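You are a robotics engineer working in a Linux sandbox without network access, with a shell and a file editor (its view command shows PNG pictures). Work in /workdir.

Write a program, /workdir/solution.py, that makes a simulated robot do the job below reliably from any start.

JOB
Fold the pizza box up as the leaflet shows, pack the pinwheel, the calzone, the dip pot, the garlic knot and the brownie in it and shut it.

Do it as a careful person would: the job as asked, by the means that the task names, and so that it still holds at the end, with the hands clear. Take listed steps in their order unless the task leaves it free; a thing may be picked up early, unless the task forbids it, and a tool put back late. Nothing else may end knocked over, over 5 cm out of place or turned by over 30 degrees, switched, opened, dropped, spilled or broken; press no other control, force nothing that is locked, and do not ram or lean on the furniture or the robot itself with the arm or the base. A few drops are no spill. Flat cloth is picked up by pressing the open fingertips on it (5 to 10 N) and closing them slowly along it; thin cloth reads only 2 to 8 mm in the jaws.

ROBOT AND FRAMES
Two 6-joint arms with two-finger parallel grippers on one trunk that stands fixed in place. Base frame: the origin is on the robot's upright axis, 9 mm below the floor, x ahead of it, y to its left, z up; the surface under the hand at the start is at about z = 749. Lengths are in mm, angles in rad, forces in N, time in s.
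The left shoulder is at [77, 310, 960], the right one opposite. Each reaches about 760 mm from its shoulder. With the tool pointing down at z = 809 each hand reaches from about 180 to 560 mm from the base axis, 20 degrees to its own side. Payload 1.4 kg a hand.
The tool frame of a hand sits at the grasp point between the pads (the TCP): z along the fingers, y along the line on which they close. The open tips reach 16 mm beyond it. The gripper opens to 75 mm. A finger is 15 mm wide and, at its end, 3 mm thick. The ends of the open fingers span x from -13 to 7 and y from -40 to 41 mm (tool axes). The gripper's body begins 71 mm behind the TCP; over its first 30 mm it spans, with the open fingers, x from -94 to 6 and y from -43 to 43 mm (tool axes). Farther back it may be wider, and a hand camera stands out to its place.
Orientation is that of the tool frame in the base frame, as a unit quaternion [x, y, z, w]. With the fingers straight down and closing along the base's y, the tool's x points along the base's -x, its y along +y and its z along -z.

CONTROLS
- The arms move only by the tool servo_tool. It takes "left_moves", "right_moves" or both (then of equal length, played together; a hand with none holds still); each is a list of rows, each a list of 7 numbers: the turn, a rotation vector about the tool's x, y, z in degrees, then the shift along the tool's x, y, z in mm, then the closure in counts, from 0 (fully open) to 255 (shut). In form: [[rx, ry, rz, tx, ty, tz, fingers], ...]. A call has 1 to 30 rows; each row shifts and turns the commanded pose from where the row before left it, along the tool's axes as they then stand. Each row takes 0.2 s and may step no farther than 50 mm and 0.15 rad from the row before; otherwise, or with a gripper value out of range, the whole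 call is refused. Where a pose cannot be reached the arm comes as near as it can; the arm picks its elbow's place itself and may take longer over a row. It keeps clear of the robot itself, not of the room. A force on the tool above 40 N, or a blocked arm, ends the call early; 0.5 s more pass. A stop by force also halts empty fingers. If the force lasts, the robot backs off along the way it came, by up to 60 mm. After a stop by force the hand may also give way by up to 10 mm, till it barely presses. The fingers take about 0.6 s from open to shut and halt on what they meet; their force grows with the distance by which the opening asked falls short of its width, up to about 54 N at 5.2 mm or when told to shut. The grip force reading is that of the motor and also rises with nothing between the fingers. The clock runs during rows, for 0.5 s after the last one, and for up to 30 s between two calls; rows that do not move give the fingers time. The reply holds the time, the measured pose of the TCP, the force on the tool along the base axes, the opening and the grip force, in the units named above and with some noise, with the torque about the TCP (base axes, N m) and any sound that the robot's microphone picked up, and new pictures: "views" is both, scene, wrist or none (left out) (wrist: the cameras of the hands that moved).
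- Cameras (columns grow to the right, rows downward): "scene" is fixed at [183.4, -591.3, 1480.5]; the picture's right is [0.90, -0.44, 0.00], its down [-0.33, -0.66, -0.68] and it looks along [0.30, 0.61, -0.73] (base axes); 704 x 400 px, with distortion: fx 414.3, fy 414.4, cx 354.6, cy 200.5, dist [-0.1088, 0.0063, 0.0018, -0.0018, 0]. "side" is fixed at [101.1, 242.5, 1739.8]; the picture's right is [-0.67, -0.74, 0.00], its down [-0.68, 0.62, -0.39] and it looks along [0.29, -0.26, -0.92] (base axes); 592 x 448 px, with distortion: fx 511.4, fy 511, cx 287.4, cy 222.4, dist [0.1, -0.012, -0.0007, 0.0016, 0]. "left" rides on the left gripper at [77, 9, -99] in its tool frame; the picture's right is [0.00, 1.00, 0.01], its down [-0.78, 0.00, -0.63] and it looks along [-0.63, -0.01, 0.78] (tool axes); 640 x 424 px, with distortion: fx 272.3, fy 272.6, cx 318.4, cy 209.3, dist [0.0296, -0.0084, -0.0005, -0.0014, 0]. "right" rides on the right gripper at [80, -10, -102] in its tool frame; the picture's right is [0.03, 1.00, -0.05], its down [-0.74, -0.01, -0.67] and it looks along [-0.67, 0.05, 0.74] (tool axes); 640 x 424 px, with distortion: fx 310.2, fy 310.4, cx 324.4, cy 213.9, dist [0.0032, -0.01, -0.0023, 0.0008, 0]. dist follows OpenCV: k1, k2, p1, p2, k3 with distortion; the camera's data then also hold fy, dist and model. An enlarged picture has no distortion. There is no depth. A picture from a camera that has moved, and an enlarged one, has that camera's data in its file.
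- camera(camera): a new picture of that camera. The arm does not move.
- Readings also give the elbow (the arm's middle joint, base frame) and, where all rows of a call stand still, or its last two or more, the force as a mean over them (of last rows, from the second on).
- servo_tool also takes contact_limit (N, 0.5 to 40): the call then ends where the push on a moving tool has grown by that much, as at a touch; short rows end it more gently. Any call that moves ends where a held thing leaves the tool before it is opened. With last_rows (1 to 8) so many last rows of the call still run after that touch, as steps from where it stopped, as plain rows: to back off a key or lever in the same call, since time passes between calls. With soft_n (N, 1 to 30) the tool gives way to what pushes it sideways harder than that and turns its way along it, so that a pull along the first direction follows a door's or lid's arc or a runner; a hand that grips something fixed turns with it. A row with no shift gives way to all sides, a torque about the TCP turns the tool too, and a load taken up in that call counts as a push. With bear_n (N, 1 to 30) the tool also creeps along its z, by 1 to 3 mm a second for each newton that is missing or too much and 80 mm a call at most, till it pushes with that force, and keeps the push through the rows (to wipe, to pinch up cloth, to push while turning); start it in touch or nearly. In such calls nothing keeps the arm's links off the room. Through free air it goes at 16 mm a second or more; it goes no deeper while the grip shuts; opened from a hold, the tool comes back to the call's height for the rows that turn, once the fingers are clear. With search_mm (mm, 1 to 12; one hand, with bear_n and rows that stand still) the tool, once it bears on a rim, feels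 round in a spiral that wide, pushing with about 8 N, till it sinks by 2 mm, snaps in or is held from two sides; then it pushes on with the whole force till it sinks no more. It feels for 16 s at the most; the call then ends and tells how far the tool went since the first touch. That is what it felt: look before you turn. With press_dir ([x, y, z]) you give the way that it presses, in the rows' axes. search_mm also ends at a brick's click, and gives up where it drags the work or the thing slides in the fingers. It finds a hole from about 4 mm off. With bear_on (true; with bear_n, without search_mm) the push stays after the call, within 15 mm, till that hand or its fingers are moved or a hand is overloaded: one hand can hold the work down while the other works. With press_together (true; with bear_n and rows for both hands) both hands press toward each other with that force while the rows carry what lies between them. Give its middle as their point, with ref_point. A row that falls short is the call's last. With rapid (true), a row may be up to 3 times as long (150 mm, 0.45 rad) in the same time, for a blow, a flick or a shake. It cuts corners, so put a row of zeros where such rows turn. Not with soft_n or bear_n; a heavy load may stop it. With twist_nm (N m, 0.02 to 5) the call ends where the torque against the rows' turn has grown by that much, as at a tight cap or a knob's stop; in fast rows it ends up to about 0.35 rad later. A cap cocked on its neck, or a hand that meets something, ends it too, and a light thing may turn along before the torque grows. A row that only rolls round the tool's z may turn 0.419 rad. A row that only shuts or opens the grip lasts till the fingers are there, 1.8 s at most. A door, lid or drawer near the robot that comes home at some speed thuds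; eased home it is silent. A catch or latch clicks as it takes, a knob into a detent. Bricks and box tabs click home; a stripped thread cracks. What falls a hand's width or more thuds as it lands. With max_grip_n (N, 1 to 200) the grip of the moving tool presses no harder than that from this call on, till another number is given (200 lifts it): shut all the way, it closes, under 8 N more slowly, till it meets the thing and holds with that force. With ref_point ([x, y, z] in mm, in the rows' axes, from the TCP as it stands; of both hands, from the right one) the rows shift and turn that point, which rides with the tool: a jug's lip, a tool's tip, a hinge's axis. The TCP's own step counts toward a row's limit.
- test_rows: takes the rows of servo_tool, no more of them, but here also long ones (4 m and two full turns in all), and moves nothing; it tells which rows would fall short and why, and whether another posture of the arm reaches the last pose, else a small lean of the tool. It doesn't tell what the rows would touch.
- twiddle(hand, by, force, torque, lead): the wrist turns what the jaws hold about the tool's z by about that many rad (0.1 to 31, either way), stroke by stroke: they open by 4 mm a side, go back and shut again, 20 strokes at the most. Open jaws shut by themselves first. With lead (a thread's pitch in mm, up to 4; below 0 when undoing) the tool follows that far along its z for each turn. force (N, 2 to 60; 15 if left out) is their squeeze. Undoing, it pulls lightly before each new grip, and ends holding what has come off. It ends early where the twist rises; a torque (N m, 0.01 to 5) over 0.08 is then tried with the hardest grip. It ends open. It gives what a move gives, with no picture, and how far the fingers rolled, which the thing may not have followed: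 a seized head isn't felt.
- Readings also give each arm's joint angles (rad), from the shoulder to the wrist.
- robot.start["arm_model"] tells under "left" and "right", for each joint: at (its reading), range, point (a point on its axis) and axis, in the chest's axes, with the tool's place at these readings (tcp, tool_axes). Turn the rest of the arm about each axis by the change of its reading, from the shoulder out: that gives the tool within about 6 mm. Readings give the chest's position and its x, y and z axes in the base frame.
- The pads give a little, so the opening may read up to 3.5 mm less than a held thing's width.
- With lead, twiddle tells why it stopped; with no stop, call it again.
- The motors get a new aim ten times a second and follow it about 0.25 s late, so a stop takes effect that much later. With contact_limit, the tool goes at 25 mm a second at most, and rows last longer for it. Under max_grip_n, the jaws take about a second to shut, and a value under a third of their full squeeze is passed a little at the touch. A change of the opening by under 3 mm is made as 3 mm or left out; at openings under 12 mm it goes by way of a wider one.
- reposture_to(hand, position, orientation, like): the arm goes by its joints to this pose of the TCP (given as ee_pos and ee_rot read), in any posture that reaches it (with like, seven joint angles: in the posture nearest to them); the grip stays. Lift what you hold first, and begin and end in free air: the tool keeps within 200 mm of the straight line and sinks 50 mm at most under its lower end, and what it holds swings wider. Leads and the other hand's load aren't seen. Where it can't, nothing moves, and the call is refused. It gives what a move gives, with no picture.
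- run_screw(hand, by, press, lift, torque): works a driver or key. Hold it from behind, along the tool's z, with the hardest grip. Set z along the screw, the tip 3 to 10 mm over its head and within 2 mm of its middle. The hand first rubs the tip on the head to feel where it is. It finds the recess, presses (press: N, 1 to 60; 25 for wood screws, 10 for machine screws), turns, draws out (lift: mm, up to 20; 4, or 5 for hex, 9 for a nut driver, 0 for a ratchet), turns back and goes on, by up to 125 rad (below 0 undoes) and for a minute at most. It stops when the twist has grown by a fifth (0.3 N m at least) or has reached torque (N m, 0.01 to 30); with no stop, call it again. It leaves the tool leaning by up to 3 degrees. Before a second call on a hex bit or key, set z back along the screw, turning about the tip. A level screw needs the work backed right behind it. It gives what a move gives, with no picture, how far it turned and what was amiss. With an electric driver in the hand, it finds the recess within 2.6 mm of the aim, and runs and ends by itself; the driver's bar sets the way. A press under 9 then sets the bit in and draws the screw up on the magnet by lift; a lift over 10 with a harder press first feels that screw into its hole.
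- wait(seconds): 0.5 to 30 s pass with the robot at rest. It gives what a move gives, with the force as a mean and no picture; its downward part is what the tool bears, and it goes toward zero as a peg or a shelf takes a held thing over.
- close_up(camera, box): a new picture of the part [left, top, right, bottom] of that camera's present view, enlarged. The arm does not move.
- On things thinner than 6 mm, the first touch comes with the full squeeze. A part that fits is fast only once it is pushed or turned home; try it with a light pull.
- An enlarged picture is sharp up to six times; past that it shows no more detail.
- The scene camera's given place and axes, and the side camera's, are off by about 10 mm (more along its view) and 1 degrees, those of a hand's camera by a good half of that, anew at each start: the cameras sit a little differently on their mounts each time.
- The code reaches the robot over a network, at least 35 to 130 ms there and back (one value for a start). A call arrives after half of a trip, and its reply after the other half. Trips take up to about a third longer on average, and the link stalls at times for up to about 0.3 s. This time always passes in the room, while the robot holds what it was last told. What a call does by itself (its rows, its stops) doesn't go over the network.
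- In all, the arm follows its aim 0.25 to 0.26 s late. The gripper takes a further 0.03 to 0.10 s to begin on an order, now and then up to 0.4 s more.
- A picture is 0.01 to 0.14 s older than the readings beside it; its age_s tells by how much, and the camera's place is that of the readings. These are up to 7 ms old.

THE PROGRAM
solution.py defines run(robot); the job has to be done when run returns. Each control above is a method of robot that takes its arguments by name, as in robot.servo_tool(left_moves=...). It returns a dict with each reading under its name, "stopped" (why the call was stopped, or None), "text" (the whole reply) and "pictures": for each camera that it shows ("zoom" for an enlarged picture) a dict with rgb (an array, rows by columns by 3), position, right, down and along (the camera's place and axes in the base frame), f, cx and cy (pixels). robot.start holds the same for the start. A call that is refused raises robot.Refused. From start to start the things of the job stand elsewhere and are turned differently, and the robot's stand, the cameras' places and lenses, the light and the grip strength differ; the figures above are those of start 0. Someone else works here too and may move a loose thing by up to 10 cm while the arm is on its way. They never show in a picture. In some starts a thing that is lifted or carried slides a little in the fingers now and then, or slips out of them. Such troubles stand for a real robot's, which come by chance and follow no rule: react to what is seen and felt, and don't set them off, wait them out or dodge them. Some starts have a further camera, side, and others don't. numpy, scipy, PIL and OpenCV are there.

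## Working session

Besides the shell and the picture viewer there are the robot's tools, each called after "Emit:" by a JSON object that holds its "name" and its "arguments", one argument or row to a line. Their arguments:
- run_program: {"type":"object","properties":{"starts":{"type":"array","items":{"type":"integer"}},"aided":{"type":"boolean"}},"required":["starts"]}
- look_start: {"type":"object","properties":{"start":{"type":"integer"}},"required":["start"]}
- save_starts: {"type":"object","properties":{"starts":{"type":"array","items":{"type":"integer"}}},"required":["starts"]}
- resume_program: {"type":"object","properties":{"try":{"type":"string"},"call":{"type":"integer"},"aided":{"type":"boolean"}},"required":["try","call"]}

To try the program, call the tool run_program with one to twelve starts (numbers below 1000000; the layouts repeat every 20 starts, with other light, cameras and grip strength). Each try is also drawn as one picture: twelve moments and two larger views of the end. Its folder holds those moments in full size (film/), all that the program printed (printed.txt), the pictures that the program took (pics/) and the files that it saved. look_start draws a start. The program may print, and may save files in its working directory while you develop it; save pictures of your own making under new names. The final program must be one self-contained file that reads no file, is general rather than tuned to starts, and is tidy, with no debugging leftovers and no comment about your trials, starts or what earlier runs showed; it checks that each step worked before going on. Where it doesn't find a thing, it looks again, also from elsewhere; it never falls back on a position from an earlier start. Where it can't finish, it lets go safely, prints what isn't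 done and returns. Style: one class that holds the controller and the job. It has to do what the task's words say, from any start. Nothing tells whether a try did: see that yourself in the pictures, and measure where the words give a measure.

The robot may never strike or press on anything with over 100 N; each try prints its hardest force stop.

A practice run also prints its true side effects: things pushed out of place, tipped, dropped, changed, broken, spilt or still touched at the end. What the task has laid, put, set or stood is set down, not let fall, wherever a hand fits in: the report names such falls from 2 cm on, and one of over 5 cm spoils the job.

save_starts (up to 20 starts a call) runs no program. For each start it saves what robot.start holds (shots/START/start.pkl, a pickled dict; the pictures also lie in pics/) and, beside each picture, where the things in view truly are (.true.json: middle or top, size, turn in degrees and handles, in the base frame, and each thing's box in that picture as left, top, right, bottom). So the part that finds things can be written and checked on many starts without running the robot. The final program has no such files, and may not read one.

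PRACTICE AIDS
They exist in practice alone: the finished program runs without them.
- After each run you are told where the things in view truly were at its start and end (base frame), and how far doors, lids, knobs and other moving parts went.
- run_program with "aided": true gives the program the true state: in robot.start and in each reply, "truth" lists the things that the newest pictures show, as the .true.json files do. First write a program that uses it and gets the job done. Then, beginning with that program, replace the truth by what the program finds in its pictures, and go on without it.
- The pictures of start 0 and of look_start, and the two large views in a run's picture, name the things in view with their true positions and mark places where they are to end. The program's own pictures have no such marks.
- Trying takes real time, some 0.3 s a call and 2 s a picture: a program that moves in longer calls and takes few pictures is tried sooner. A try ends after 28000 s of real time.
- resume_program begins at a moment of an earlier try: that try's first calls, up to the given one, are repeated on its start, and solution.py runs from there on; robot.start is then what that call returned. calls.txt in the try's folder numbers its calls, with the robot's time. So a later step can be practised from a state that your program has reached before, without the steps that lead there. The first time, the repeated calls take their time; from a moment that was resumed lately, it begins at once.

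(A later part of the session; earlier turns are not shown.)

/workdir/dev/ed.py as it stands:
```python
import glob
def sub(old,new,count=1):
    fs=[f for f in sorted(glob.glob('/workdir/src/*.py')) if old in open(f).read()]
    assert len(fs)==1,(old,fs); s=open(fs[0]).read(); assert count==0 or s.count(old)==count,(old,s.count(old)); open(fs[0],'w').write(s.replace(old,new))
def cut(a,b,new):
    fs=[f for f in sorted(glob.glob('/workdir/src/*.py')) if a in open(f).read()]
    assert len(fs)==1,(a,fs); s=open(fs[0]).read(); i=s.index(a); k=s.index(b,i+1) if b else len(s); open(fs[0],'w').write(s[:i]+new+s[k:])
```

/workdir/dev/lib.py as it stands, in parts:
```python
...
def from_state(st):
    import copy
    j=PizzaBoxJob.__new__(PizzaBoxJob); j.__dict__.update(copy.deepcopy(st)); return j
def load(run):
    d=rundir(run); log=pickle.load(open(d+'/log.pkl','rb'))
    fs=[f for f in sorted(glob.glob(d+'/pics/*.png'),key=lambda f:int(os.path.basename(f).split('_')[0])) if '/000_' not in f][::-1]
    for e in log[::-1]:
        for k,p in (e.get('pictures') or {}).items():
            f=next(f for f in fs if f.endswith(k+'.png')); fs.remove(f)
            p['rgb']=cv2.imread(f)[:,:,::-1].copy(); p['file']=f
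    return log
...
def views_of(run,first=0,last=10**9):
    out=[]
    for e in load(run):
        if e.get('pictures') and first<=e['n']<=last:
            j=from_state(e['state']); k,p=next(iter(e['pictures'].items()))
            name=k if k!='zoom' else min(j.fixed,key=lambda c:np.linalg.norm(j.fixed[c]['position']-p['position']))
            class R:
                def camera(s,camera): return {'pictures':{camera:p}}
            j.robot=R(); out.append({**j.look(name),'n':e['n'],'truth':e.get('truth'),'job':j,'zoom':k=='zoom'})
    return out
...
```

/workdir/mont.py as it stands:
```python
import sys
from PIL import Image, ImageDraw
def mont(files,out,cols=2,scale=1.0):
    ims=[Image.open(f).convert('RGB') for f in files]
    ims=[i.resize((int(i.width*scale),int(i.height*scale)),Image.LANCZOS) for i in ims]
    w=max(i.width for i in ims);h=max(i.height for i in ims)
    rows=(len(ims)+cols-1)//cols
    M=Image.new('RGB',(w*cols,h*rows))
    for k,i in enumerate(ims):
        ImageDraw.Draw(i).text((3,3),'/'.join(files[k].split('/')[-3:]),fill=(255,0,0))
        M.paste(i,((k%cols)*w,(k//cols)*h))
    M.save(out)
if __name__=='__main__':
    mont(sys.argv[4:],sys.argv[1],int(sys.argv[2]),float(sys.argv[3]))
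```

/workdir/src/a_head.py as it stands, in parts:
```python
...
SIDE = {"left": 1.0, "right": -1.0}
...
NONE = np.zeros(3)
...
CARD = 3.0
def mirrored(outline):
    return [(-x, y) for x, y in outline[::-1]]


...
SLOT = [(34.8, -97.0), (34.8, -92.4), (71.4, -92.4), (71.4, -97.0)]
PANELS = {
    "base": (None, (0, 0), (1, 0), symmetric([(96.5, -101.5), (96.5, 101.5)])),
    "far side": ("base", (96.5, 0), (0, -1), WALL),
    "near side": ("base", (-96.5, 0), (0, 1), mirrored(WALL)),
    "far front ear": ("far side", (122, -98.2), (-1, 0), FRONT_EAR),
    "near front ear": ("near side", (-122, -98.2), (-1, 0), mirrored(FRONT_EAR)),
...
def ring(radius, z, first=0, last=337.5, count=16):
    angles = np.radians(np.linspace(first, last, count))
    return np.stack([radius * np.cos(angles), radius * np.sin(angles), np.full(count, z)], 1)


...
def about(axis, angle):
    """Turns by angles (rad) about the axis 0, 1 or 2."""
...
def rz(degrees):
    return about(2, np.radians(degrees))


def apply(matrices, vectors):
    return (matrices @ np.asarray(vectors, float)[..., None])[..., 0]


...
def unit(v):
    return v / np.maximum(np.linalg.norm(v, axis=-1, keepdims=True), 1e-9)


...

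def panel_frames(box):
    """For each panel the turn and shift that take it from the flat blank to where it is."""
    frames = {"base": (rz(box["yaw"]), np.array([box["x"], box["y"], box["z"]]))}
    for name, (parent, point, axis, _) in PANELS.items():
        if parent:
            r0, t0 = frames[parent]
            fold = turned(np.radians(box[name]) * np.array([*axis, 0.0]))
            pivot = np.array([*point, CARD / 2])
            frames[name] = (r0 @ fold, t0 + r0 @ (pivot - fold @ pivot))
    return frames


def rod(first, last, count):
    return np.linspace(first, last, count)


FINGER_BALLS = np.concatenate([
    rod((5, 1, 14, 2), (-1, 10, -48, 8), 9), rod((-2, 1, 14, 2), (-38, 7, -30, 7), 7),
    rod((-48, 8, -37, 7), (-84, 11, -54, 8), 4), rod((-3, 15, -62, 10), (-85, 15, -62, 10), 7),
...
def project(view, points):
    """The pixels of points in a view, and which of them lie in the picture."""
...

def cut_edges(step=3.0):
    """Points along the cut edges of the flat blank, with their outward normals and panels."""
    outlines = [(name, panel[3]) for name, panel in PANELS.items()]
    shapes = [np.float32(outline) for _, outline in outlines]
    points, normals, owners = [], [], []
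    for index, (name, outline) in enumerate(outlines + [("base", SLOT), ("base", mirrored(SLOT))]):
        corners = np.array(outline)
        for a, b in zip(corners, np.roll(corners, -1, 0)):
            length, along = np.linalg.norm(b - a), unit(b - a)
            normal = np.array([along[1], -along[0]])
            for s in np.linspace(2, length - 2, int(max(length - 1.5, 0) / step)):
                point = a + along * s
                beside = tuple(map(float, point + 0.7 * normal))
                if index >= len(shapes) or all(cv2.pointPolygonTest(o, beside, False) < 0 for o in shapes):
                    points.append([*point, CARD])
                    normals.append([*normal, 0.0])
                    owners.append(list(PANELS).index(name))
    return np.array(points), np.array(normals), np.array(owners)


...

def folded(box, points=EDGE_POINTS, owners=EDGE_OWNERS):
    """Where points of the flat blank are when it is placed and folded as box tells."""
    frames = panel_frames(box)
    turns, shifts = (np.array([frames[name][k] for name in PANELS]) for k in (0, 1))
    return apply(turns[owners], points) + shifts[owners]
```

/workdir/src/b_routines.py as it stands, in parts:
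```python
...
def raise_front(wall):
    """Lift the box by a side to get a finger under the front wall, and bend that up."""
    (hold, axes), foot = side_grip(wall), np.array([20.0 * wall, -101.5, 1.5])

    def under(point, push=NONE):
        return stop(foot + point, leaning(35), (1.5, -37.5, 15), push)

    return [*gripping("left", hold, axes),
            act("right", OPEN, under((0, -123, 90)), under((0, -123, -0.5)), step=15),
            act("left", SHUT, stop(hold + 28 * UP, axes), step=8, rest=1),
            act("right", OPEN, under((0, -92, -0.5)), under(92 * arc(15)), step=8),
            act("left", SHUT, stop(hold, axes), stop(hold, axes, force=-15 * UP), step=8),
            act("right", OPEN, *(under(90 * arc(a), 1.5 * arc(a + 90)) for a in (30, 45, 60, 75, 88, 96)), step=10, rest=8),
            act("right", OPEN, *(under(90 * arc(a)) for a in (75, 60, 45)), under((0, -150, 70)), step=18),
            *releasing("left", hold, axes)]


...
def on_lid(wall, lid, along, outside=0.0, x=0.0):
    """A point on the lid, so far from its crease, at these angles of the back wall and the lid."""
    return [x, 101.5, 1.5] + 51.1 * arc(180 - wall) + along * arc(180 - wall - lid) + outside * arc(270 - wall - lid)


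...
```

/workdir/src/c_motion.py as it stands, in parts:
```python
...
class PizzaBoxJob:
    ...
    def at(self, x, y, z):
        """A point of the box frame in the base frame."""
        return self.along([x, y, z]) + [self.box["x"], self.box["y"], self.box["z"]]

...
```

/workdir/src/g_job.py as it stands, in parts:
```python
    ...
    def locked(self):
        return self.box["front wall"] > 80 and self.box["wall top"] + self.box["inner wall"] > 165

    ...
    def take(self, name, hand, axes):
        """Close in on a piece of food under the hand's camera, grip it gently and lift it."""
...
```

View /tmp/m.png

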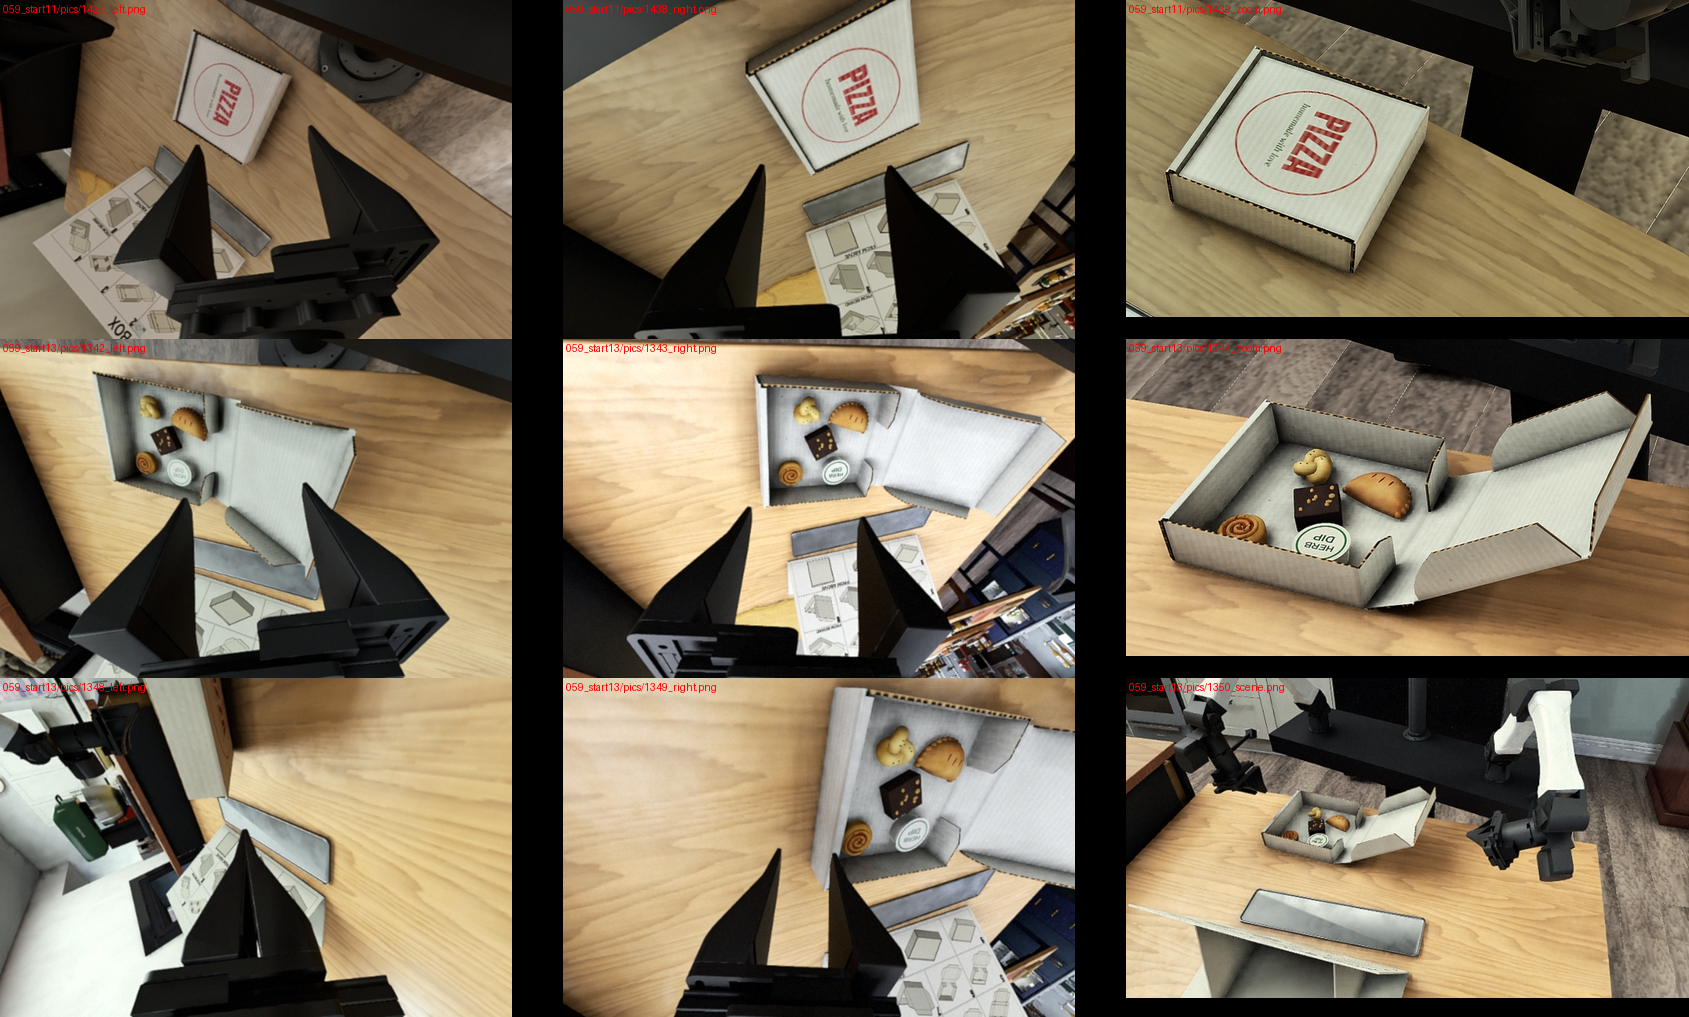

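```bash
cd /workdir && cat > /tmp/e.py <<'EOF'
exec(open('/workdir/dev/ed.py').read())
cut('def panel_frames(box):','def rod(','''def panel_frames(box):
    """For each panel the turn and shift that take it from the flat blank to where it is."""
    frames = {"base": (rz(box["yaw"]), np.array([box["x"], box["y"], box["z"]]))}
    for name, (parent, point, axis, _) in PANELS.items():
        if parent:
            r0, t0 = frames[parent]
            fold = about(abs(axis[1]), np.radians(box[name]) * sum(axis))
            pivot = np.array([*point, CARD / 2])
            frames[name] = (r0 @ fold, t0 + apply(r0, pivot - fold @ pivot))
    return frames


def family(name):
    """A panel and all that hang on it."""
    return [name, *(member for child in PANELS if PANELS[child][0] == name for member in family(child))]


''')
cut('def cut_edges(step=3.0):','def folded(','''def outlines(step):
    """Points along the panels' outlines, their outward normals, their panels and the panel beyond (-1: none)."""
    shapes = [np.float32(panel[3]) for panel in PANELS.values()]
    entries = []
    for owner, outline in [*enumerate(shapes), (0, SLOT), (0, mirrored(SLOT))]:
        corners = np.array(outline, float)
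        for a, b in zip(corners, np.roll(corners, -1, 0)):
            length, along = np.linalg.norm(b - a), unit(b - a)
            normal = np.array([along[1], -along[0]])
            for s in np.linspace(2, length - 2, int(max(length - 1.5, 0) / step)):
                beside = tuple(map(float, a + along * s + 0.7 * normal))
                beyond = [k for k, shape in enumerate(shapes) if k != owner and cv2.pointPolygonTest(shape, beside, False) >= 0]
                entries.append(([*(a + along * s), CARD], [*normal, 0.0], owner, max(beyond, default=-1)))
    return [np.array(column) for column in zip(*entries)]


OUTLINES = outlines(3.0)
EDGE_POINTS, EDGE_NORMALS, EDGE_OWNERS, _ = (column[OUTLINES[3] < 0] for column in OUTLINES)
PANEL_BOUNDS = np.array([[np.min(panel[3], 0), np.max(panel[3], 0)] for panel in PANELS.values()], np.float32)


''')
sub('''def outlines(step):''','''def pick(image, pixels):
    """The values of an image at the nearest pixels."""
    columns, rows = (np.clip(pixels[..., k] + 0.5, 0, image.shape[1 - k] - 1).astype(int) for k in (0, 1))
    return image.reshape(-1, *image.shape[2:]).take(rows * image.shape[1] + columns, 0)


def harmonics(directions):
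    """Directions in a picture, in a form whose product with another is the sum of cos(a) and cos(2a)."""
    x, y = np.moveaxis(unit(directions), -1, 0)
    return np.stack([x, y, x * x - y * y, 2 * x * y], -1)


def lattice(reach, step):
    """Level shifts in both directions, up to reach."""
    steps = np.arange(-reach, reach + 0.01, step)
    return np.array(list(product(steps, steps, [0.0])))


def outlines(step):''')
EOF
python3 /tmp/e.py; cat > src/f_track.py <<'EOF'

    # ------------------------------------------------------------------ tracking the box

    @staticmethod
    def unhidden(view):
        """An image that is 1 where no arm is in the way."""
        mask = np.zeros(view["rgb"].shape[:2], np.float32)
        mask[3:-3, 3:-3] = 1
        for ball in view["arms"]:
            ray = ball[:3] - view["position"]
            if ray @ view["axes"][:, 2] > ball[3] + 20:
                rim = ball[:3] + ball[3] * unit(np.cross(ray, ring(1, 0) @ view["axes"].T))
                pixels, inside = project(view, rim)
                if inside.any():
                    cv2.fillConvexPoly(mask, np.int32(pixels), 0)
        return cv2.erode(mask, np.ones((5, 5)))

    def with_edges(self, view, place):
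        """The view with maps of its edges, spread by 5 mm and by 1.3 mm at the distance of place."""
        light = cv2.GaussianBlur(np.log(view["rgb"].min(2) + np.float32(35)), (0, 0), 0.9)
        slope = np.dstack([cv2.Sobel(light, -1, 1 - k, k) for k in (0, 1)])
        mask = self.unhidden(view)
        strength = np.clip(np.linalg.norm(slope, axis=2) / 0.35 - 0.4, 0, 1) * mask
        strength *= cv2.Canny(*cv2.split(np.int16(1000 * slope)), 100, 100, L2gradient=True) > 0
        edges = np.zeros((*mask.shape, 4), np.float32)
        edges[strength > 0] = harmonics(-cv2.GaussianBlur(slope, (0, 0), 0.8)[strength > 0]) * strength[strength > 0, None]
        spreads = np.maximum(np.array([5, 1.3]) * view["f"] / np.linalg.norm(place - view["position"]), 1)
        return {**view, "edges": [np.dstack([cv2.GaussianBlur(edges, (0, 0), s) * np.float32(2.5 * s), mask]) for s in spreads]}

    @staticmethod
    def box_match(views, fine, box, panels=PANELS, shifts=NONE[None]):
        """For shapes of the box, each with shifts: how much of the panels' outline (mm) shows, and how much should."""
        frames = panel_frames(box).values()
        turns = np.float32(np.stack(np.broadcast_arrays(*(np.reshape(turn, (-1, 3, 3)) for turn, _ in frames)), 1))
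        origins = np.float32(np.stack([np.broadcast_to(shift, (len(turns), 3)) for _, shift in frames], 1)) + 1.5 * turns[..., 2]
        angles = np.stack([np.broadcast_to(box[name], len(turns)) for name in PANELS], 1)
        every = 2 if fine or len(panels) < 2 else 4
        use = np.nonzero(np.isin(OUTLINES[2], [list(PANELS).index(name) for name in panels]))[0][::every]
        use = use[(OUTLINES[3][use] < 0) | (angles.max(0)[np.maximum(OUTLINES[2], OUTLINES[3])[use]] > 50)]
        flat, normals, owners, beyond = (column[use] for column in OUTLINES)
        faces, outward = turns[:, owners, :, 2], apply(turns[:, owners], normals)
        points = np.float32(apply(turns[:, owners], flat * [1, 1, 0]) + origins[:, owners] + outward * (beyond >= 0)[:, None])
        tangents, local = np.cross(faces, outward), (points[:, None] - origins[:, :, None]) @ turns
        shown, due = 0.0, 0.0
        for view in views:
            rays, eye = unit(view["position"] - points), np.float32(view["position"] - origins[:, :, None]) @ turns
            covers = (local[..., 2] * np.sign(eye[..., 2]) < -0.5)
            share = local[..., 2] / np.where(covers, local[..., 2] - eye[..., 2], 1)
            for k in (0, 1):
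                crossing = local[..., k] + share * (eye[..., k] - local[..., k])
                covers &= (crossing > PANEL_BOUNDS[:, :1, k] - 1) & (crossing < PANEL_BOUNDS[:, 1:, k] + 1)
            side = np.sign(np.sum(faces * rays, -1, keepdims=True))
            brinks = points + 1.5 * side * faces
            bent = (angles[:, np.maximum(owners, beyond)] > 50) & (side[..., 0] < 0) & (points[..., 2] > box["z"] + 9)
            weights = ~covers.any(1) * np.where(beyond < 0, 1, 0.6 * bent) * np.sqrt(1.001 - np.sum(tangents * rays, -1) ** 2)
            pattern = harmonics((project(view, brinks + side * tangents)[0] - project(view, brinks)[0])[..., ::-1] * [-1, 1])
            darkens = (beyond < 0) & (np.sum(outward * rays, -1) > 0.15) | (side[..., 0] * faces[..., 2] > 0.5)
            pattern[..., :2] *= darkens[..., None]
            found = pick(view["edges"][fine], project(view, brinks[:, None] + shifts[:, None])[0])
            shown += np.sum(np.minimum(np.einsum("hspk,hpk->hsp", found[..., :4], np.float32(pattern)) / 2, 1) * weights[:, None], -1)
            due += np.sum(found[..., 4] * (weights * (0.4 + 0.6 * darkens))[:, None], -1)
        return 3 * every * shown, 3 * every * due

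    def fit_place(self, views, fine, box, reach, step):
        """The box shifted by up to reach, and turned, to where it matches best."""
        shifts, yaws = lattice(reach, step), box["yaw"] + np.arange(-reach, reach + 0.01, step) / 3.5
        scores = np.concatenate([self.box_match(views, fine, {**box, "yaw": some}, PANELS, shifts)[0]
                                 for some in np.array_split(yaws, 1 + len(yaws) * len(shifts) // 2000)])
        turn, best = np.unravel_index(scores.argmax(), scores.shape)
        return {**box, "x": box["x"] + shifts[best, 0], "y": box["y"] + shifts[best, 1], "yaw": yaws[turn]}

    def fit_folds(self, views, fine, box, choices):
        """The box with those of the choices of angles, for a panel and perhaps its child, that match best."""
        choices = {name: np.r_[box[name], np.clip(angles, -4, 125)] for name, angles in choices.items()}
        shown, due = self.box_match(views, fine, {**box, **choices}, family(next(iter(choices))))
        change = sum(np.abs(angles - box[name]) for name, angles in choices.items())
        best = np.argmax((shown - 0.2 * due)[:, 0] - np.minimum(change / 2, 15))
        return {**box, **{name: angles[best] for name, angles in choices.items()}}

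    def fit_box(self, views, box, reach):
        """The place and shape near those of box that match the views best, and the share of the outline that shows."""
        box = self.fit_place(views, False, box, reach, 6)
        box = self.fit_place(views, True, box, 6, 1.5)
        for name in list(PANELS)[1:]:
            box = self.fit_folds(views, False, box, {name: np.arange(0, 120, 2.0)})
        for size in (2.0, 1.0, 0.5):
            steps = size * np.arange(-6, 7)
            for name in list(PANELS)[1:]:
                child = {"back wall": "lid", "front wall": "wall top"}.get(name)
                if child:
                    swing, kink = np.array(list(product(steps / 3, steps[::2]))).T
                    box = self.fit_folds(views, True, box, {name: box[name] + swing + kink, child: box[child] - 1.4 * kink})
                else:
                    box = self.fit_folds(views, True, box, {name: box[name] + steps})
            box = self.fit_place(views, True, box, 1.5 * size, 0.5 * size)
        shown, due = self.box_match(views, True, box)
        return float(shown[0, 0]), float(due[0, 0]), box
EOF
cat > dev/t1.py <<'EOF'
"""t1.py RUN [first last]: offline box tracking"""
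exec(open('/workdir/dev/lib.py').read()); import time
cv2.setNumThreads(1)
def groups(run):
    for f in sorted(glob.glob(f'/workdir/sets/{run}*.pkl')):
        for g in pickle.load(open(f,'rb')): yield g
def unpack(g,side=False):
    j=from_state(g['state']); return j,[{**v,'rgb':cv2.imdecode(v['png'],1)} for v in g['views'] if side or v['name']!='side']
short=lambda k:''.join(w[0] for w in k.split()) if k not in('front wall','lid','flap') else k.split()[0]
def draw(views,box,out='/tmp/m.png',box2=None,cols=2):
    ims=[]
    for v in views:
        im=np.zeros((450,704,3),np.uint8); r=v['rgb'][:450]; im[:r.shape[0],:r.shape[1]]=r
        for b,c in((box2,(0,200,0)),(box,(255,0,0))):
            if b:
                px,ins=project(v,folded(b,OUTLINES[0],OUTLINES[2]))
                for p in px[ins]: im[min(449,int(p[1]+.5)),int(p[0]+.5)]=c
        ims.append(im)
    while len(ims)%cols: ims.append(0*im)
    cv2.imwrite(out,np.vstack([np.hstack(ims[i:i+cols]) for i in range(0,len(ims),cols)])[:,:,::-1])
if __name__=='__main__':
  a,b=(map(int,sys.argv[2:4]) if len(sys.argv)>2 else (0,9999))
  for g in groups(sys.argv[1]):
    if len(g['views'])<3 or not g['views'][2]['zoom'] or not a<=g['n']<=b: continue
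    j,V=unpack(g); t0=time.time(); T=g['true']; prior=dict(j.box)
    V=[j.with_edges(v,j.at(0,50,20)) for v in V]
    if T['inner wall']>80 and prior['inner wall']<20: prior.update({'front wall':90,'wall top':83,'inner wall':96})
    if T['lid']>80: prior.update({'back wall':90,'lid':92,'flap':87})
    s,d,B=j.fit_box(V,prior,42)
    print(g['run'][9:],g['n'],'%.1fs'%(time.time()-t0),'%.2f/%d'%(s/d,d),'mv',np.int32([T[k]-prior[k] for k in('x','y','yaw')]),np.round([B[k]-T[k] for k in('x','y','yaw')],1),*['%s %d>%d(%d)%s'%(short(k),prior[k],B[k],T[k],'' if k in g['fresh'] else '?') for k in PANELS if abs(B[k]-T[k])>3.5],flush=True)
    if a==b: draw(V,B,box2=T)
EOF
export OMP_NUM_THREADS=1; python3 dev/t1.py 059_start3
```

```text
Traceback (most recent call last):
  File "/workdir/dev/t1.py", line 29, in <module>
    s,d,B=j.fit_box(V,prior,42)
          ~~~~~~~~~^^^^^^^^^^^^
  File "<string>", line 1382, in fit_box
  File "<string>", line 1367, in fit_place
  File "<string>", line 1343, in box_match
ValueError: shape mismatch: objects cannot be broadcast to a single shape.  Mismatch is between arg 0 with shape (190, 8) and arg 1 with shape (8, 190).
```

```bash
cd /workdir && ls src && sed -i 's/faces, outward = turns\[:, owners, :, 2\], apply/faces, outward = turns[..., 2][:, owners], apply/' src/f_track.py && export OMP_NUM_THREADS=1; python3 dev/t1.py 059_start3
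```

```text
a_head.py
b_routines.py
c_motion.py
d_calib.py
e_vision.py
f_track.py
g_job.py
3 133 0.6s 0.69/5022 mv [0 0 0] [0.6 0.3 0. ]
3 158 0.5s 0.71/5110 mv [0 0 0] [1.  0.  0.2]
3 219 0.5s 0.63/4910 mv [0 0 0] [ 0.  -0.3  0.1] ffe 0>-4(-11) fbe 0>-3(-11) wt 0>5(0)
3 248 0.5s 0.74/4777 mv [0 2 0] [ 0.3  0.1 -0. ]
3 285 0.6s 0.76/4817 mv [1 0 0] [0.6 0.9 0.1]
3 320 0.6s 0.73/4655 mv [2 0 0] [-0.6  0.2 -0. ]
3 347 0.5s 0.49/5094 mv [0 1 0] [-2.4  0.5  0. ] fs 86>77(86)
3 408 0.6s 0.59/4720 mv [4 0 1] [-1.6  0.6  0.1]
3 435 0.6s 0.72/4936 mv [0 1 0] [-0.3  0.3  0.1]
3 492 0.6s 0.71/4083 mv [4 2 0] [0.5 0.7 0.1] wt 0>-4(0)
3 549 0.6s 0.74/4499 mv [ 3 -1  0] [-1.  -0.1 -0.1]
3 576 0.6s 0.69/4693 mv [0 0 0] [0.2 0.1 0.1]
3 633 0.6s 0.65/4367 mv [ 1 -9  0] [-0.1  0.1  0.1] ns 85>66(85) nfe -7>14(82) nbe 86>-1(86)
3 690 0.6s 0.59/4528 mv [ 4 -7  0] [-1.5  0.7  0.1]
3 717 0.6s 0.56/4538 mv [-1  0  0] [ 0.2  0.7 -0.1]
3 774 0.6s 0.60/4647 mv [ 9 -9  0] [1.1 0.2 0.1] ns 85>68(85) ffe -11>91(83) nbe 83>-2(83) wt 0>-4(0)
3 811 0.6s 0.69/4902 mv [ 4 -2  0] [-0.6 -0.   0.1]
3 868 0.8s 0.70/3982 mv [ 4 -3  0] [-0.5  0.7 -0.1] ffe 83>83(89) nfe 90>74(89) wt 83>85(80) iw 96>82(99)
3 895 0.8s 0.59/4252 mv [ 0 -1  0] [-0.4  1.3  0.4] fs 89>84(89)? ffe 89>81(89)? nfe 89>96(89) iw 99>82(98)?
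3 932 0.8s 0.57/4333 mv [ 1 -2  0] [0.6 0.7 0.1] ffe 89>77(89)? nfe 89>77(89) wt 80>89(80) iw 98>89(98)?
3 959 0.8s 0.63/2037 mv [  4 -13   0] [-2.   0.4 -0.4] fs 88>81(88) ffe 89>79(89) nfe 89>66(89)? fbe 84>78(86)? iw 98>91(98)? flap 1>5(1)
3 994 0.8s 0.63/2276 mv [ 4 -3  0] [-1.1  1.5 -0.1] ffe 89>73(89) nfe 89>69(89)? iw 98>93(98) nw 0>72(89)
3 1021 0.8s 0.55/3761 mv [2 0 0] [-1.   0.7  0. ] ffe 89>70(89)? nfe 89>71(89) wt 81>62(81) iw 98>103(98)
3 1054 0.9s 0.59/2481 mv [ 5 -2  0] [-2.1  2.6  0.2] ffe 89>72(89) nfe 89>71(89)? wt 81>73(81) fw 0>97(89) flap -4>-4(-7)
3 1083 0.9s 0.56/3980 mv [ 4 -2  0] [1.7 2.8 0.1] ffe 89>69(89)? nfe 89>72(89)?
3 1116 0.9s 0.50/3978 mv [ 4 -3  0] [-1.5  2.1 -0.2] ffe 89>70(89)? nfe 89>68(89)? wt 81>88(81) iw 97>93(97)? bw 28>15(21) lid 7>20(8) flap -7>31(56)
3 1124 0.9s 0.65/3532 mv [0 0 0] [-1.6  0.  -0. ] ffe 89>76(89)? nfe 89>73(89)?
3 1134 0.9s 0.89/552 mv [0 0 0] [ 0.2 -0.2  0.1] fs 88>93(88) wt 81>92(81)?
3 1372 0.9s 0.61/3666 mv [-1  2 -1] [-1.4  0.4  0.1] ffe 89>72(89)? nfe 89>67(89)? wt 81>90(81)? iw 97>88(97)?
3 1380 0.8s 0.67/1091 mv [0 0 0] [-1.2 -0.  -0. ] ns 89>96(88)? nfe 89>94(89)? front 89>6(89)? wt 81>92(81)?
3 1407 0.9s 0.50/4216 mv [ 4 -3  0] [-1.   0.7 -0. ] ffe 89>81(89)? nfe 89>81(89)
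3 1470 1.0s 0.66/3381 mv [ 2 -3  0] [-0.1  2.4 -0.3] ffe 89>97(89)? nfe 89>98(89) fbe 85>84(89)? wt 81>103(81) iw 97>64(97) fw 89>77(89)? nw 89>81(89) flap 87>98(87)
```

```bash
cd /workdir && cat > dev/t2.py <<'EOF'
"""t2.py RUN N VIEW x0 y0 x1 y1: true outline (both faces) over a crop"""
exec(open('/workdir/dev/t1.py').read().split("if __name__")[0])
g=[g for g in groups(sys.argv[1]) if g['n']==int(sys.argv[2])][0]; j,V=unpack(g,True); ims=[]
for v in V:
    pts=folded(g['true'],OUTLINES[0],OUTLINES[2]); sel=OUTLINES[2]<=int(sys.argv[3]) if len(sys.argv)>3 else OUTLINES[2]>=0
    px,ins=project(v,pts[sel]); 
    if ins.sum()<10: ims.append(np.zeros((600,900,3),np.uint8)); continue
    lo=px[ins].min(0)-8; hi=px[ins].max(0)+8; s=min(900/(hi-lo)[0],600/(hi-lo)[1])
    im=cv2.warpAffine(v['rgb'],np.array([[s,0,-s*lo[0]],[0,s,-s*lo[1]]]),(900,600),flags=cv2.INTER_CUBIC)
    for z,c in((3,(255,0,0)),(0,(0,0,255))):
        px,ins=project(v,folded(g['true'],OUTLINES[0]*[1,1,z/3],OUTLINES[2]))
        for p in (px[ins&(OUTLINES[3]<0)][::2]-lo)*s: cv2.circle(im,tuple(np.int32(np.round(p))),1,c,-1)
    ims.append(im)
while len(ims)%2: ims.append(0*im)
cv2.imwrite('/tmp/m.png',np.vstack([np.hstack(ims[i:i+2]) for i in range(0,len(ims),2)])[:,:,::-1])
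EOF
python3 dev/t2.py 059_start3 774 9
```

```text
(no output)
```

View /tmp/m.png

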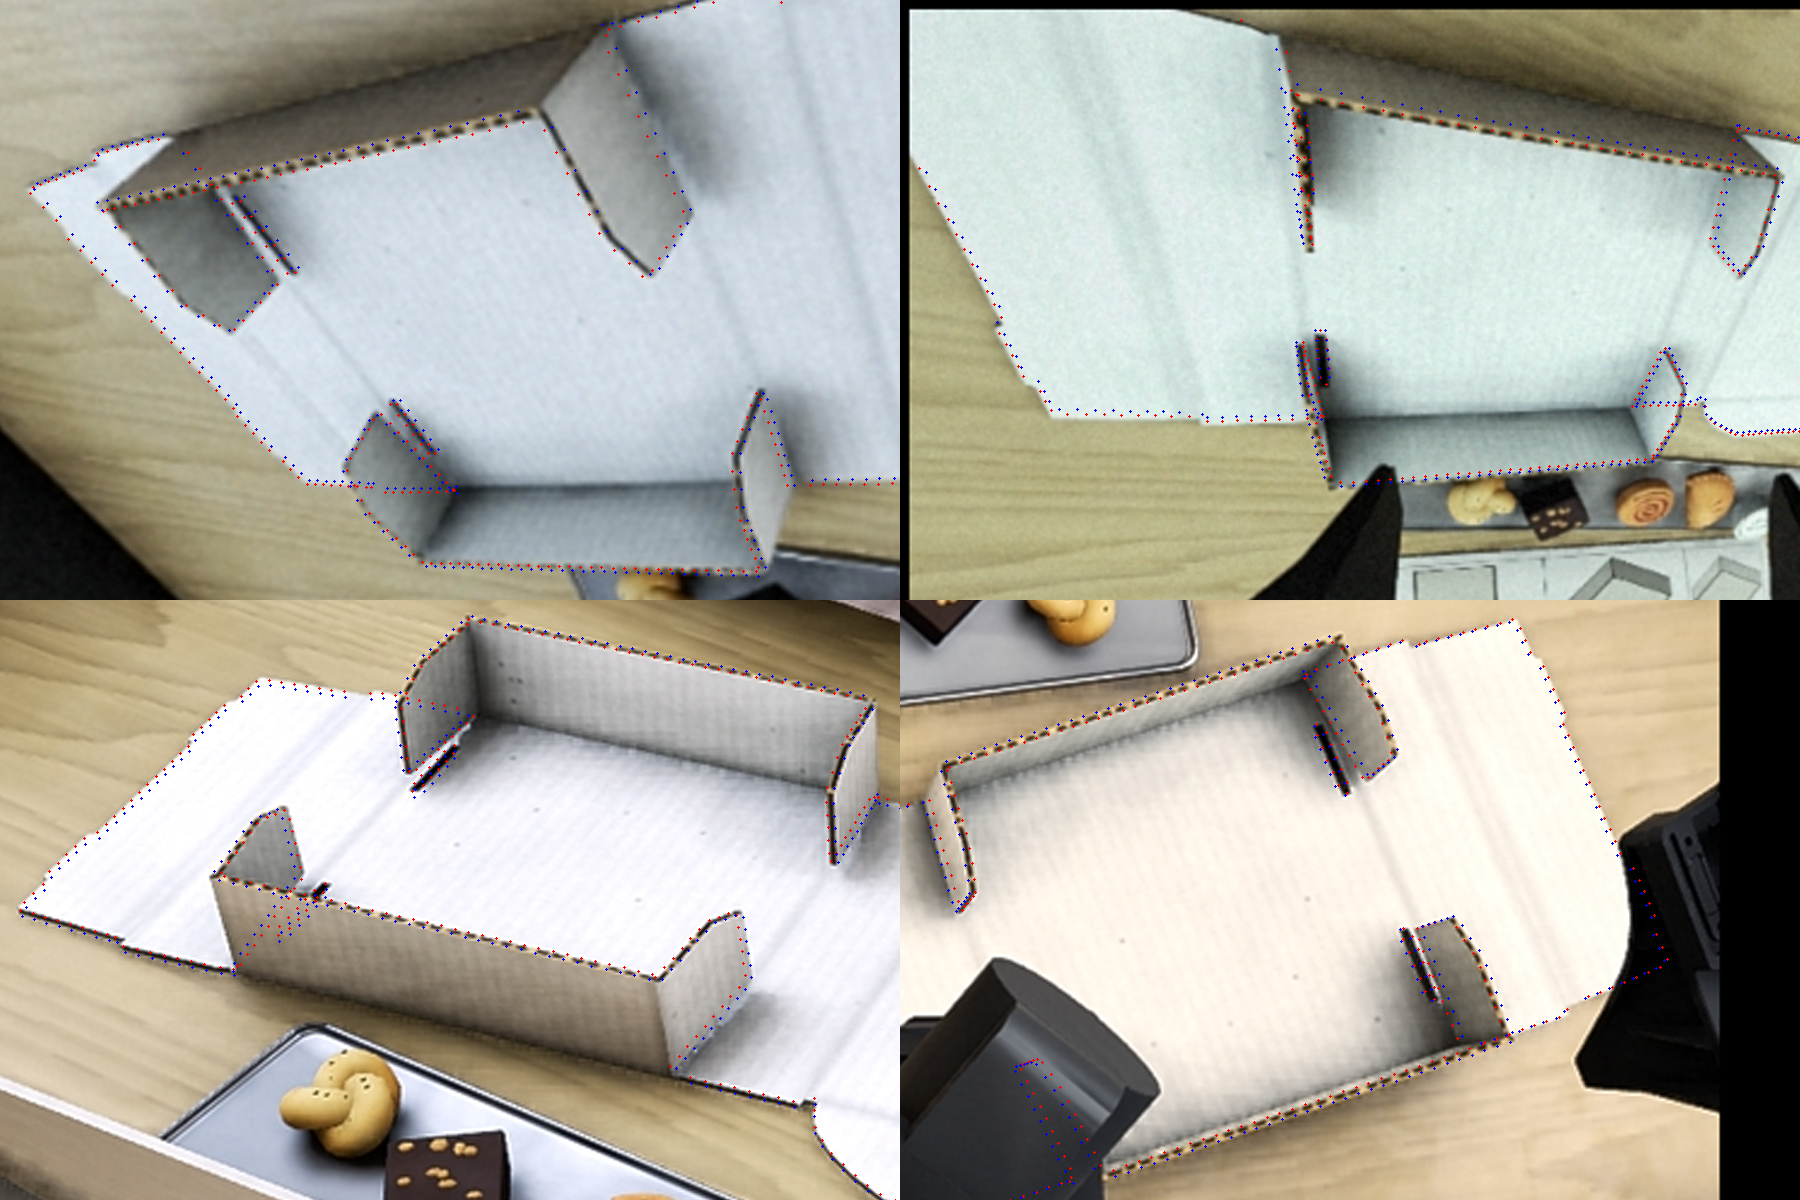

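```bash
cd /workdir && cat > src/f_track.py <<'EOF'

    # ------------------------------------------------------------------ tracking the box

    @staticmethod
    def unhidden(view):
        """An image that is 1 where no arm is in the way."""
        mask = np.zeros(view["rgb"].shape[:2], np.float32)
        mask[3:-3, 3:-3] = 1
        for ball in view["arms"]:
            ray = ball[:3] - view["position"]
            if ray @ view["axes"][:, 2] > ball[3] + 20:
                rim = ball[:3] + ball[3] * unit(np.cross(ray, ring(1, 0) @ view["axes"].T))
                pixels, inside = project(view, rim)
                if inside.any():
                    cv2.fillConvexPoly(mask, np.int32(pixels), 0)
        return cv2.erode(mask, np.ones((5, 5)))

    def with_edges(self, view, place):
        """The view with maps of its edges, spread by 5 mm and by 1.3 mm at the distance of place."""
        scale = view["f"] / np.linalg.norm(place - view["position"])
        light = cv2.GaussianBlur(view["rgb"].min(2) + np.float32(30), (0, 0), max(0.9 * scale, 0.9))
        slope = np.dstack([cv2.Sobel(light, -1, 1 - k, k) for k in (0, 1)])
        mask = self.unhidden(view)
        strength = np.linalg.norm(slope, axis=2) / cv2.dilate(light, np.ones((7, 7))) * max(scale, 1)
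        strength = np.clip(strength / 0.35 - 0.4, 0, 1) * mask
        strength *= cv2.Canny(*cv2.split(np.int16(10 * slope)), 50, 50, L2gradient=True) > 0
        edges, on = np.zeros((*mask.shape, 4), np.float32), strength > 0
        edges[on] = harmonics(-slope[on]) * strength[on, None]
        return {**view, "edges": [np.dstack([cv2.GaussianBlur(edges, (0, 0), s) * np.float32(2.5 * s), mask])
                                  for s in (5 * scale, max(1.3 * scale, 1))]}

    @staticmethod
    def box_match(views, fine, box, panels=PANELS, shifts=NONE[None]):
        """For shapes of the box, each with shifts: how much of the panels' outline (mm) shows, and how much should."""
        frames = panel_frames(box).values()
        turns = np.stack(np.broadcast_arrays(*(np.reshape(turn, (-1, 3, 3)) for turn, _ in frames)), 1)
        origins = np.stack([np.broadcast_to(shift, (len(turns), 3)) for _, shift in frames], 1) + 1.5 * turns[..., 2]
        angles = np.stack([np.broadcast_to(box[name], len(turns)) for name in PANELS], 1)
        every = 2 if fine or len(panels) < 2 else 4
        use = np.nonzero(np.isin(OUTLINES[2], [list(PANELS).index(name) for name in panels]))[0][::every]
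        use = use[(OUTLINES[3][use] < 0) | (angles.max(0)[np.maximum(OUTLINES[2], OUTLINES[3])[use]] > 50)]
        flat, normals, owners, beyond = (column[use] for column in OUTLINES)
        faces, outward = turns[..., 2][:, owners], apply(turns[:, owners], normals)
        points = apply(turns[:, owners], flat * [1, 1, 0]) + origins[:, owners] + outward * (beyond >= 0)[:, None]
        tangents, local = np.cross(faces, outward), np.float32((points[:, None] - origins[:, :, None]) @ turns)
        bent = (angles[:, np.maximum(owners, beyond)] > 50) & (points[..., 2] > box["z"] + 9)
        shown, due = 0.0, 0.0
        for view in views:
            rays, eye = unit(view["position"] - points), np.float32((view["position"] - origins[:, :, None]) @ turns)
            covers = (local[..., 2] * np.sign(eye[..., 2]) < -0.5)
            share = local[..., 2] / np.where(covers, local[..., 2] - eye[..., 2], 1)
            for k in (0, 1):
                crossing = local[..., k] + share * (eye[..., k] - local[..., k])
                covers &= (crossing > PANEL_BOUNDS[:, :1, k] - 1) & (crossing < PANEL_BOUNDS[:, 1:, k] + 1)
            length = 3 * every * ~covers.any(1) * np.sqrt(1.001 - np.sum(tangents * rays, -1) ** 2)
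            cut = (beyond < 0) & (np.sum(outward * rays, -1) > 0.2)
            for side in (1, -1):
                brinks, facing_eye = points + 1.5 * side * faces, side * np.sum(faces * rays, -1) > 0
                on_top = side * faces[..., 2] > 0.5
                weights = length * np.where(beyond < 0, facing_eye | cut & (brinks[..., 2] > box["z"] + 9), 0.6 * bent * facing_eye * (side < 0))
                along = project(view, brinks + side * tangents)[0] - project(view, brinks)[0]
                pattern = np.float32(harmonics(along[..., ::-1] * [-1, 1]))
                pattern[..., :2] *= (cut | on_top)[..., None]
                found = pick(view["edges"][fine], project(view, brinks[:, None] + shifts[:, None])[0])
                shown += np.sum(np.minimum(np.einsum("hspk,hpk->hsp", found[..., :4], pattern) / 2, 1) * weights[:, None], -1)
                due += np.sum(found[..., 4] * (weights * (0.4 + 0.6 * (cut | on_top)))[:, None], -1)
        return shown, due

    def fit_place(self, views, fine, box, reach, step):
        """The box shifted by up to reach, and turned, to where it matches best."""
        shifts, yaws = lattice(reach, step), box["yaw"] + np.arange(-reach, reach + 0.01, step) / 3.5
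        scores = np.concatenate([self.box_match(views, fine, {**box, "yaw": some}, PANELS, shifts)[0]
                                 for some in np.array_split(yaws, 1 + len(yaws) * len(shifts) // 2000)])
        turn, best = np.unravel_index(scores.argmax(), scores.shape)
        return {**box, "x": box["x"] + shifts[best, 0], "y": box["y"] + shifts[best, 1], "yaw": yaws[turn]}

    def fit_folds(self, views, fine, box, choices):
        """The box with those of the choices of angles, for a panel and perhaps its child, that match best."""
        choices = {name: np.r_[box[name], np.clip(angles, -14, 125)] for name, angles in choices.items()}
        shown, due = self.box_match(views, fine, {**box, **choices}, family(next(iter(choices))))
        change = sum(np.abs(angles - box[name]) for name, angles in choices.items())
        best = np.argmax((shown - 0.2 * due)[:, 0] - np.minimum(change / 2, 15))
        return {**box, **{name: angles[best] for name, angles in choices.items()}}

    def aligned(self, view, box):
        """A hand's view with its camera shifted a little, so that the box matches best."""
        shifts = lattice(3.5 * (view["name"] in SIDE), 0.7) @ view["axes"].T
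        shown = self.box_match([view], True, box, PANELS, shifts)[0][0]
        return {**view, "position": view["position"] - shifts[np.argmax(shown - 5 * np.sum(shifts ** 2, 1))]}

    def fit_box(self, views, box, reach, free):
        """The place and shape near those of box that match the views best, and the share of the outline that shows."""
        box = self.fit_place(views, False, box, reach, 6)
        box = self.fit_place(views + views[2:], True, box, 6, 1.5)
        for size in (2.0, 1.0, 0.5):
            steps, sharp = size * np.arange(-6, 7), [self.aligned(view, box) for view in views]
            for name in free:
                child = {"back wall": "lid", "front wall": "wall top"}.get(name)
                if size > 1:
                    box = self.fit_folds(sharp, not child and name != "lid", box, {name: np.arange(-10, 120, 2.0)})
                if child:
                    swing, kink = np.array(list(product(steps / 3, steps[::2]))).T
                    box = self.fit_folds(sharp, True, box, {name: box[name] + swing + kink, child: box[child] - 1.4 * kink})
                else:
                    box = self.fit_folds(sharp, True, box, {name: box[name] + steps})
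            box = self.fit_place(sharp + sharp[2:], True, box, 1.5 * size, 0.5 * size)
        shown, due = self.box_match(sharp, True, box)
        return float(shown[0, 0]), float(due[0, 0]), box
EOF
python3 - <<'EOF'
s=open('/workdir/dev/t1.py').read()
s=s.replace("    s,d,B=j.fit_box(V,prior,42)","    free=[k for k in list(PANELS)[1:] if prior['inner wall']<80 or k in family('back wall') or 'back ear' in k]\n    s,d,B=j.fit_box(V,prior,42,free)")
open('/workdir/dev/t1.py','w').write(s)
EOF
export OMP_NUM_THREADS=1; (python3 dev/t1.py 059_start3 > /tmp/a; python3 dev/t1.py 059_start12 >>/tmp/a ) & python3 dev/t1.py 059_start11 > /tmp/b; wait; cat /tmp/a /tmp/b | sed 's/ mv \[[^]]*\]//'
```

```text
3 133 1.0s 0.67/5297 [-0.4  0.1  0. ]
3 158 1.0s 0.69/5393 [0.5 0.  0.2]
3 219 1.0s 0.66/5468 [ 0. -0. -0.]
3 248 1.0s 0.73/5537 [-0.7  0.1 -0. ] wt 0>4(0)
3 285 1.0s 0.74/5626 [-0.2  0.4 -0. ]
3 320 1.1s 0.67/5727 [-0.9 -0.1 -0. ]
3 347 1.1s 0.69/6078 [-1.4  0.2 -0.1] wt 0>4(0)?
3 408 1.1s 0.65/6062 [-1.1 -0.1  0.1]
3 435 1.1s 0.66/6432 [-0.3  0.8  0.1]
3 492 1.2s 0.68/5402 [-0.2  0.2 -0.1]
3 549 1.2s 0.66/6010 [-1.  -0.1 -0. ]
3 576 1.2s 0.68/6211 [-0.1 -0.2  0. ]
3 633 1.2s 0.66/6081 [-0.4  0.4  0. ]
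3 690 1.2s 0.65/6030 [-0.5  0.9  0. ]
3 717 1.2s 0.67/5986 [-0.   0.4  0.1]
3 774 1.2s 0.63/6248 [-0.6  0.5 -0. ]
3 811 1.2s 0.63/6857 [-0.1  0.2  0.1]
3 868 1.2s 0.51/5292 [-1.   0.7 -0.2] fs 84>84(89)? ns 85>85(89) ffe 83>83(89)
3 895 1.2s 0.61/5392 [-0.7  1.1  0.2]
3 932 1.3s 0.55/5847 [-0.7  0.7  0. ]
3 959 1.3s 0.54/3163 [-2.   0.1 -0.4]
3 994 1.2s 0.55/3543 [-1.4  1.8 -0. ] nw 0>-9(89) flap 1>0(-4)
3 1021 1.4s 0.56/5608 [-1.3  1.  -0.1]
3 1054 1.4s 0.56/4024 [-1.1  1.1  0. ]
3 1083 1.5s 0.55/5813 [-0.6  1.  -0.1]
3 1116 1.5s 0.49/6046 [-0.8  2.1 -0.1] fw 89>117(89) flap -7>49(56)
3 1124 1.6s 0.53/5631 [-1.6  0.3 -0.1]
3 1134 1.6s 0.72/884 [-2.   2.1 -0.6] fw 89>114(89)
3 1372 1.6s 0.47/5434 [-1.4  1.2  0. ]
3 1380 1.6s 0.57/1879 [-1.4 -0.  -0. ]
3 1407 1.5s 0.51/6687 [-1.   0.7  0.1]
3 1470 1.9s 0.51/4273 [-1.1  0.6 -0.3] fbe 85>82(89)? fw 89>77(89)? nw 89>95(89) flap 87>99(87)
12 137 1.1s 0.67/5035 [-0.1  0.8  0. ] ns 0>4(0)
12 162 1.0s 0.62/5172 [-0.5  0.1  0. ] ns 0>-14(0) nw 0>-14(0)
12 225 1.1s 0.49/5703 [-0.3 -0.5  0. ] fs 26>112(92)? ns 0>92(0) ffe 0>-4(-37)? fbe 0>0(-37)? wt 0>4(0)
12 252 1.0s 0.59/4697 [ 0.6 -0.9  0. ] nw 0>11(0)
12 281 1.0s 0.77/5574 [-3.2  0.7 -0. ]
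12 320 1.0s 0.68/6075 [-1.7  0.2  0.2] bw 0>0(10)? lid 0>0(-15)?
12 381 1.0s 0.68/5982 [-2.4  0.6  0.1]
12 410 1.1s 0.64/5836 [-3.6  1.   0.1] ffe -37>-37(-32) bw 0>1(9)? lid 0>-1(-13)?
12 467 1.1s 0.67/5472 [-2.1 -0.1  0.2]
12 498 1.1s 0.68/5228 [-2.7 -0.2  0.1]
12 555 1.1s 0.67/5812 [-2.9  0.1  0.1]
12 614 1.1s 0.65/5237 [-3.6  0.1  0. ]
12 643 1.1s 0.65/5722 [-3.8  0.8 -0.1]
12 700 1.1s 0.65/6284 [-3.6  0.6 -0. ]
12 733 1.1s 0.52/5944 [-3.5  1.2  0.2]
12 794 1.1s 0.53/6080 [-2.7  1.2  0.1] nfe 86>6(86)? front 46>-8(51) wt 1>116(52) iw 1>0(65)
11 131 1.0s 0.80/5713 [ 0.4  0.5 -0.1] wt 0>4(0)
11 192 0.9s 0.80/5567 [0.5 0.6 0. ] wt 0>5(0) bw 0>0(10)? lid 0>0(-15)?
11 219 1.1s 0.79/5918 [ 0.1 -0.1  0.1]
11 254 1.1s 0.74/5922 [ 0.  -0.2 -0. ] wt 0>5(0)
11 315 1.1s 0.65/6054 [-0.1  0.1 -0. ] bw 0>-1(4)? lid 0>1(-6)?
11 366 1.2s 0.63/6407 [-0.2  0.  -0.1] nfe 0>-1(-28) nbe 0>0(-28)
11 393 1.2s 0.71/6097 [0.8 0.5 0. ]
11 452 1.2s 0.70/6015 [-0.4  0.6 -0.2] wt 0>7(0)?
11 509 1.2s 0.71/6169 [ 0.2  0.2 -0. ]
11 568 1.3s 0.67/6245 [ 0.3 -0.   0.1]
11 625 1.3s 0.67/6570 [-0.4  0.3 -0.1]
11 652 1.3s 0.65/6050 [0.7 0.4 0.1]
11 709 1.3s 0.65/6003 [ 0.   0.  -0.1]
11 742 1.4s 0.63/6953 [ 0.  -0.   0.1]
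11 797 1.4s 0.60/5944 [-0.3  0.4 -0.1] fs 85>85(88)? wt 83>83(79) iw 96>96(99)
11 834 1.4s 0.55/5720 [-0.2  0.6  0.1]
11 861 1.4s 0.40/5060 [-5.3  1.4 -1. ]
11 894 1.4s 0.37/5266 [-5.   3.2 -1.1] nbe 86>90(86)
11 921 1.5s 0.53/6305 [-1.3  0.8  0.2]
11 954 1.5s 0.53/5195 [-2.   0.8  0. ] flap -5>-2(-8)
11 981 1.6s 0.60/5998 [-1.1  1.4 -0. ]
11 1014 1.6s 0.58/6883 [-0.5  1.7 -0.2]
11 1020 1.8s 0.56/6912 [-1.5  0.8  0. ]
11 1028 1.8s 0.45/2943 [-1.9  0.8 -0.1]
11 1270 1.6s 0.57/5645 [-1.9  0.3  0. ]
11 1276 1.6s 0.38/2645 [-2.7  0.  -0.3]
11 1303 1.6s 0.58/6075 [-1.   1.1 -0.2]
11 1330 1.6s 0.52/6446 [-0.3  1.1 -0. ]
11 1393 2.0s 0.58/5048 [-0.5  0.8 -0.1] fbe 84>83(89)? nbe 85>80(89)? fw 89>60(89)? flap 87>60(88)
```

```bash
cd /workdir && export OMP_NUM_THREADS=1; sed -i "s/if a==b: draw(V,B,box2=T)/if a==b: draw(V,B,box2=T,cols=3,out='\/tmp\/t%d.png'%a)/" dev/t1.py; python3 dev/t1.py 059_start3 994 994; python3 dev/t1.py 059_start12 225 225;  python3 dev/t1.py 059_start11 861 861; python3 mont.py /tmp/m.png 1 0.9 /tmp/t994.png /tmp/t225.png /tmp/t861.png
```

```text
3 994 1.3s 0.55/3543 mv [ 4 -3  0] [-1.4  1.8 -0. ] nw 0>-9(89) flap 1>0(-4)
12 225 1.1s 0.49/5703 mv [0 0 0] [-0.3 -0.5  0. ] fs 26>112(92)? ns 0>92(0) ffe 0>-4(-37)? fbe 0>0(-37)? wt 0>4(0)
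11 861 1.5s 0.40/5060 mv [7 0 0] [-5.3  1.4 -1. ]
```

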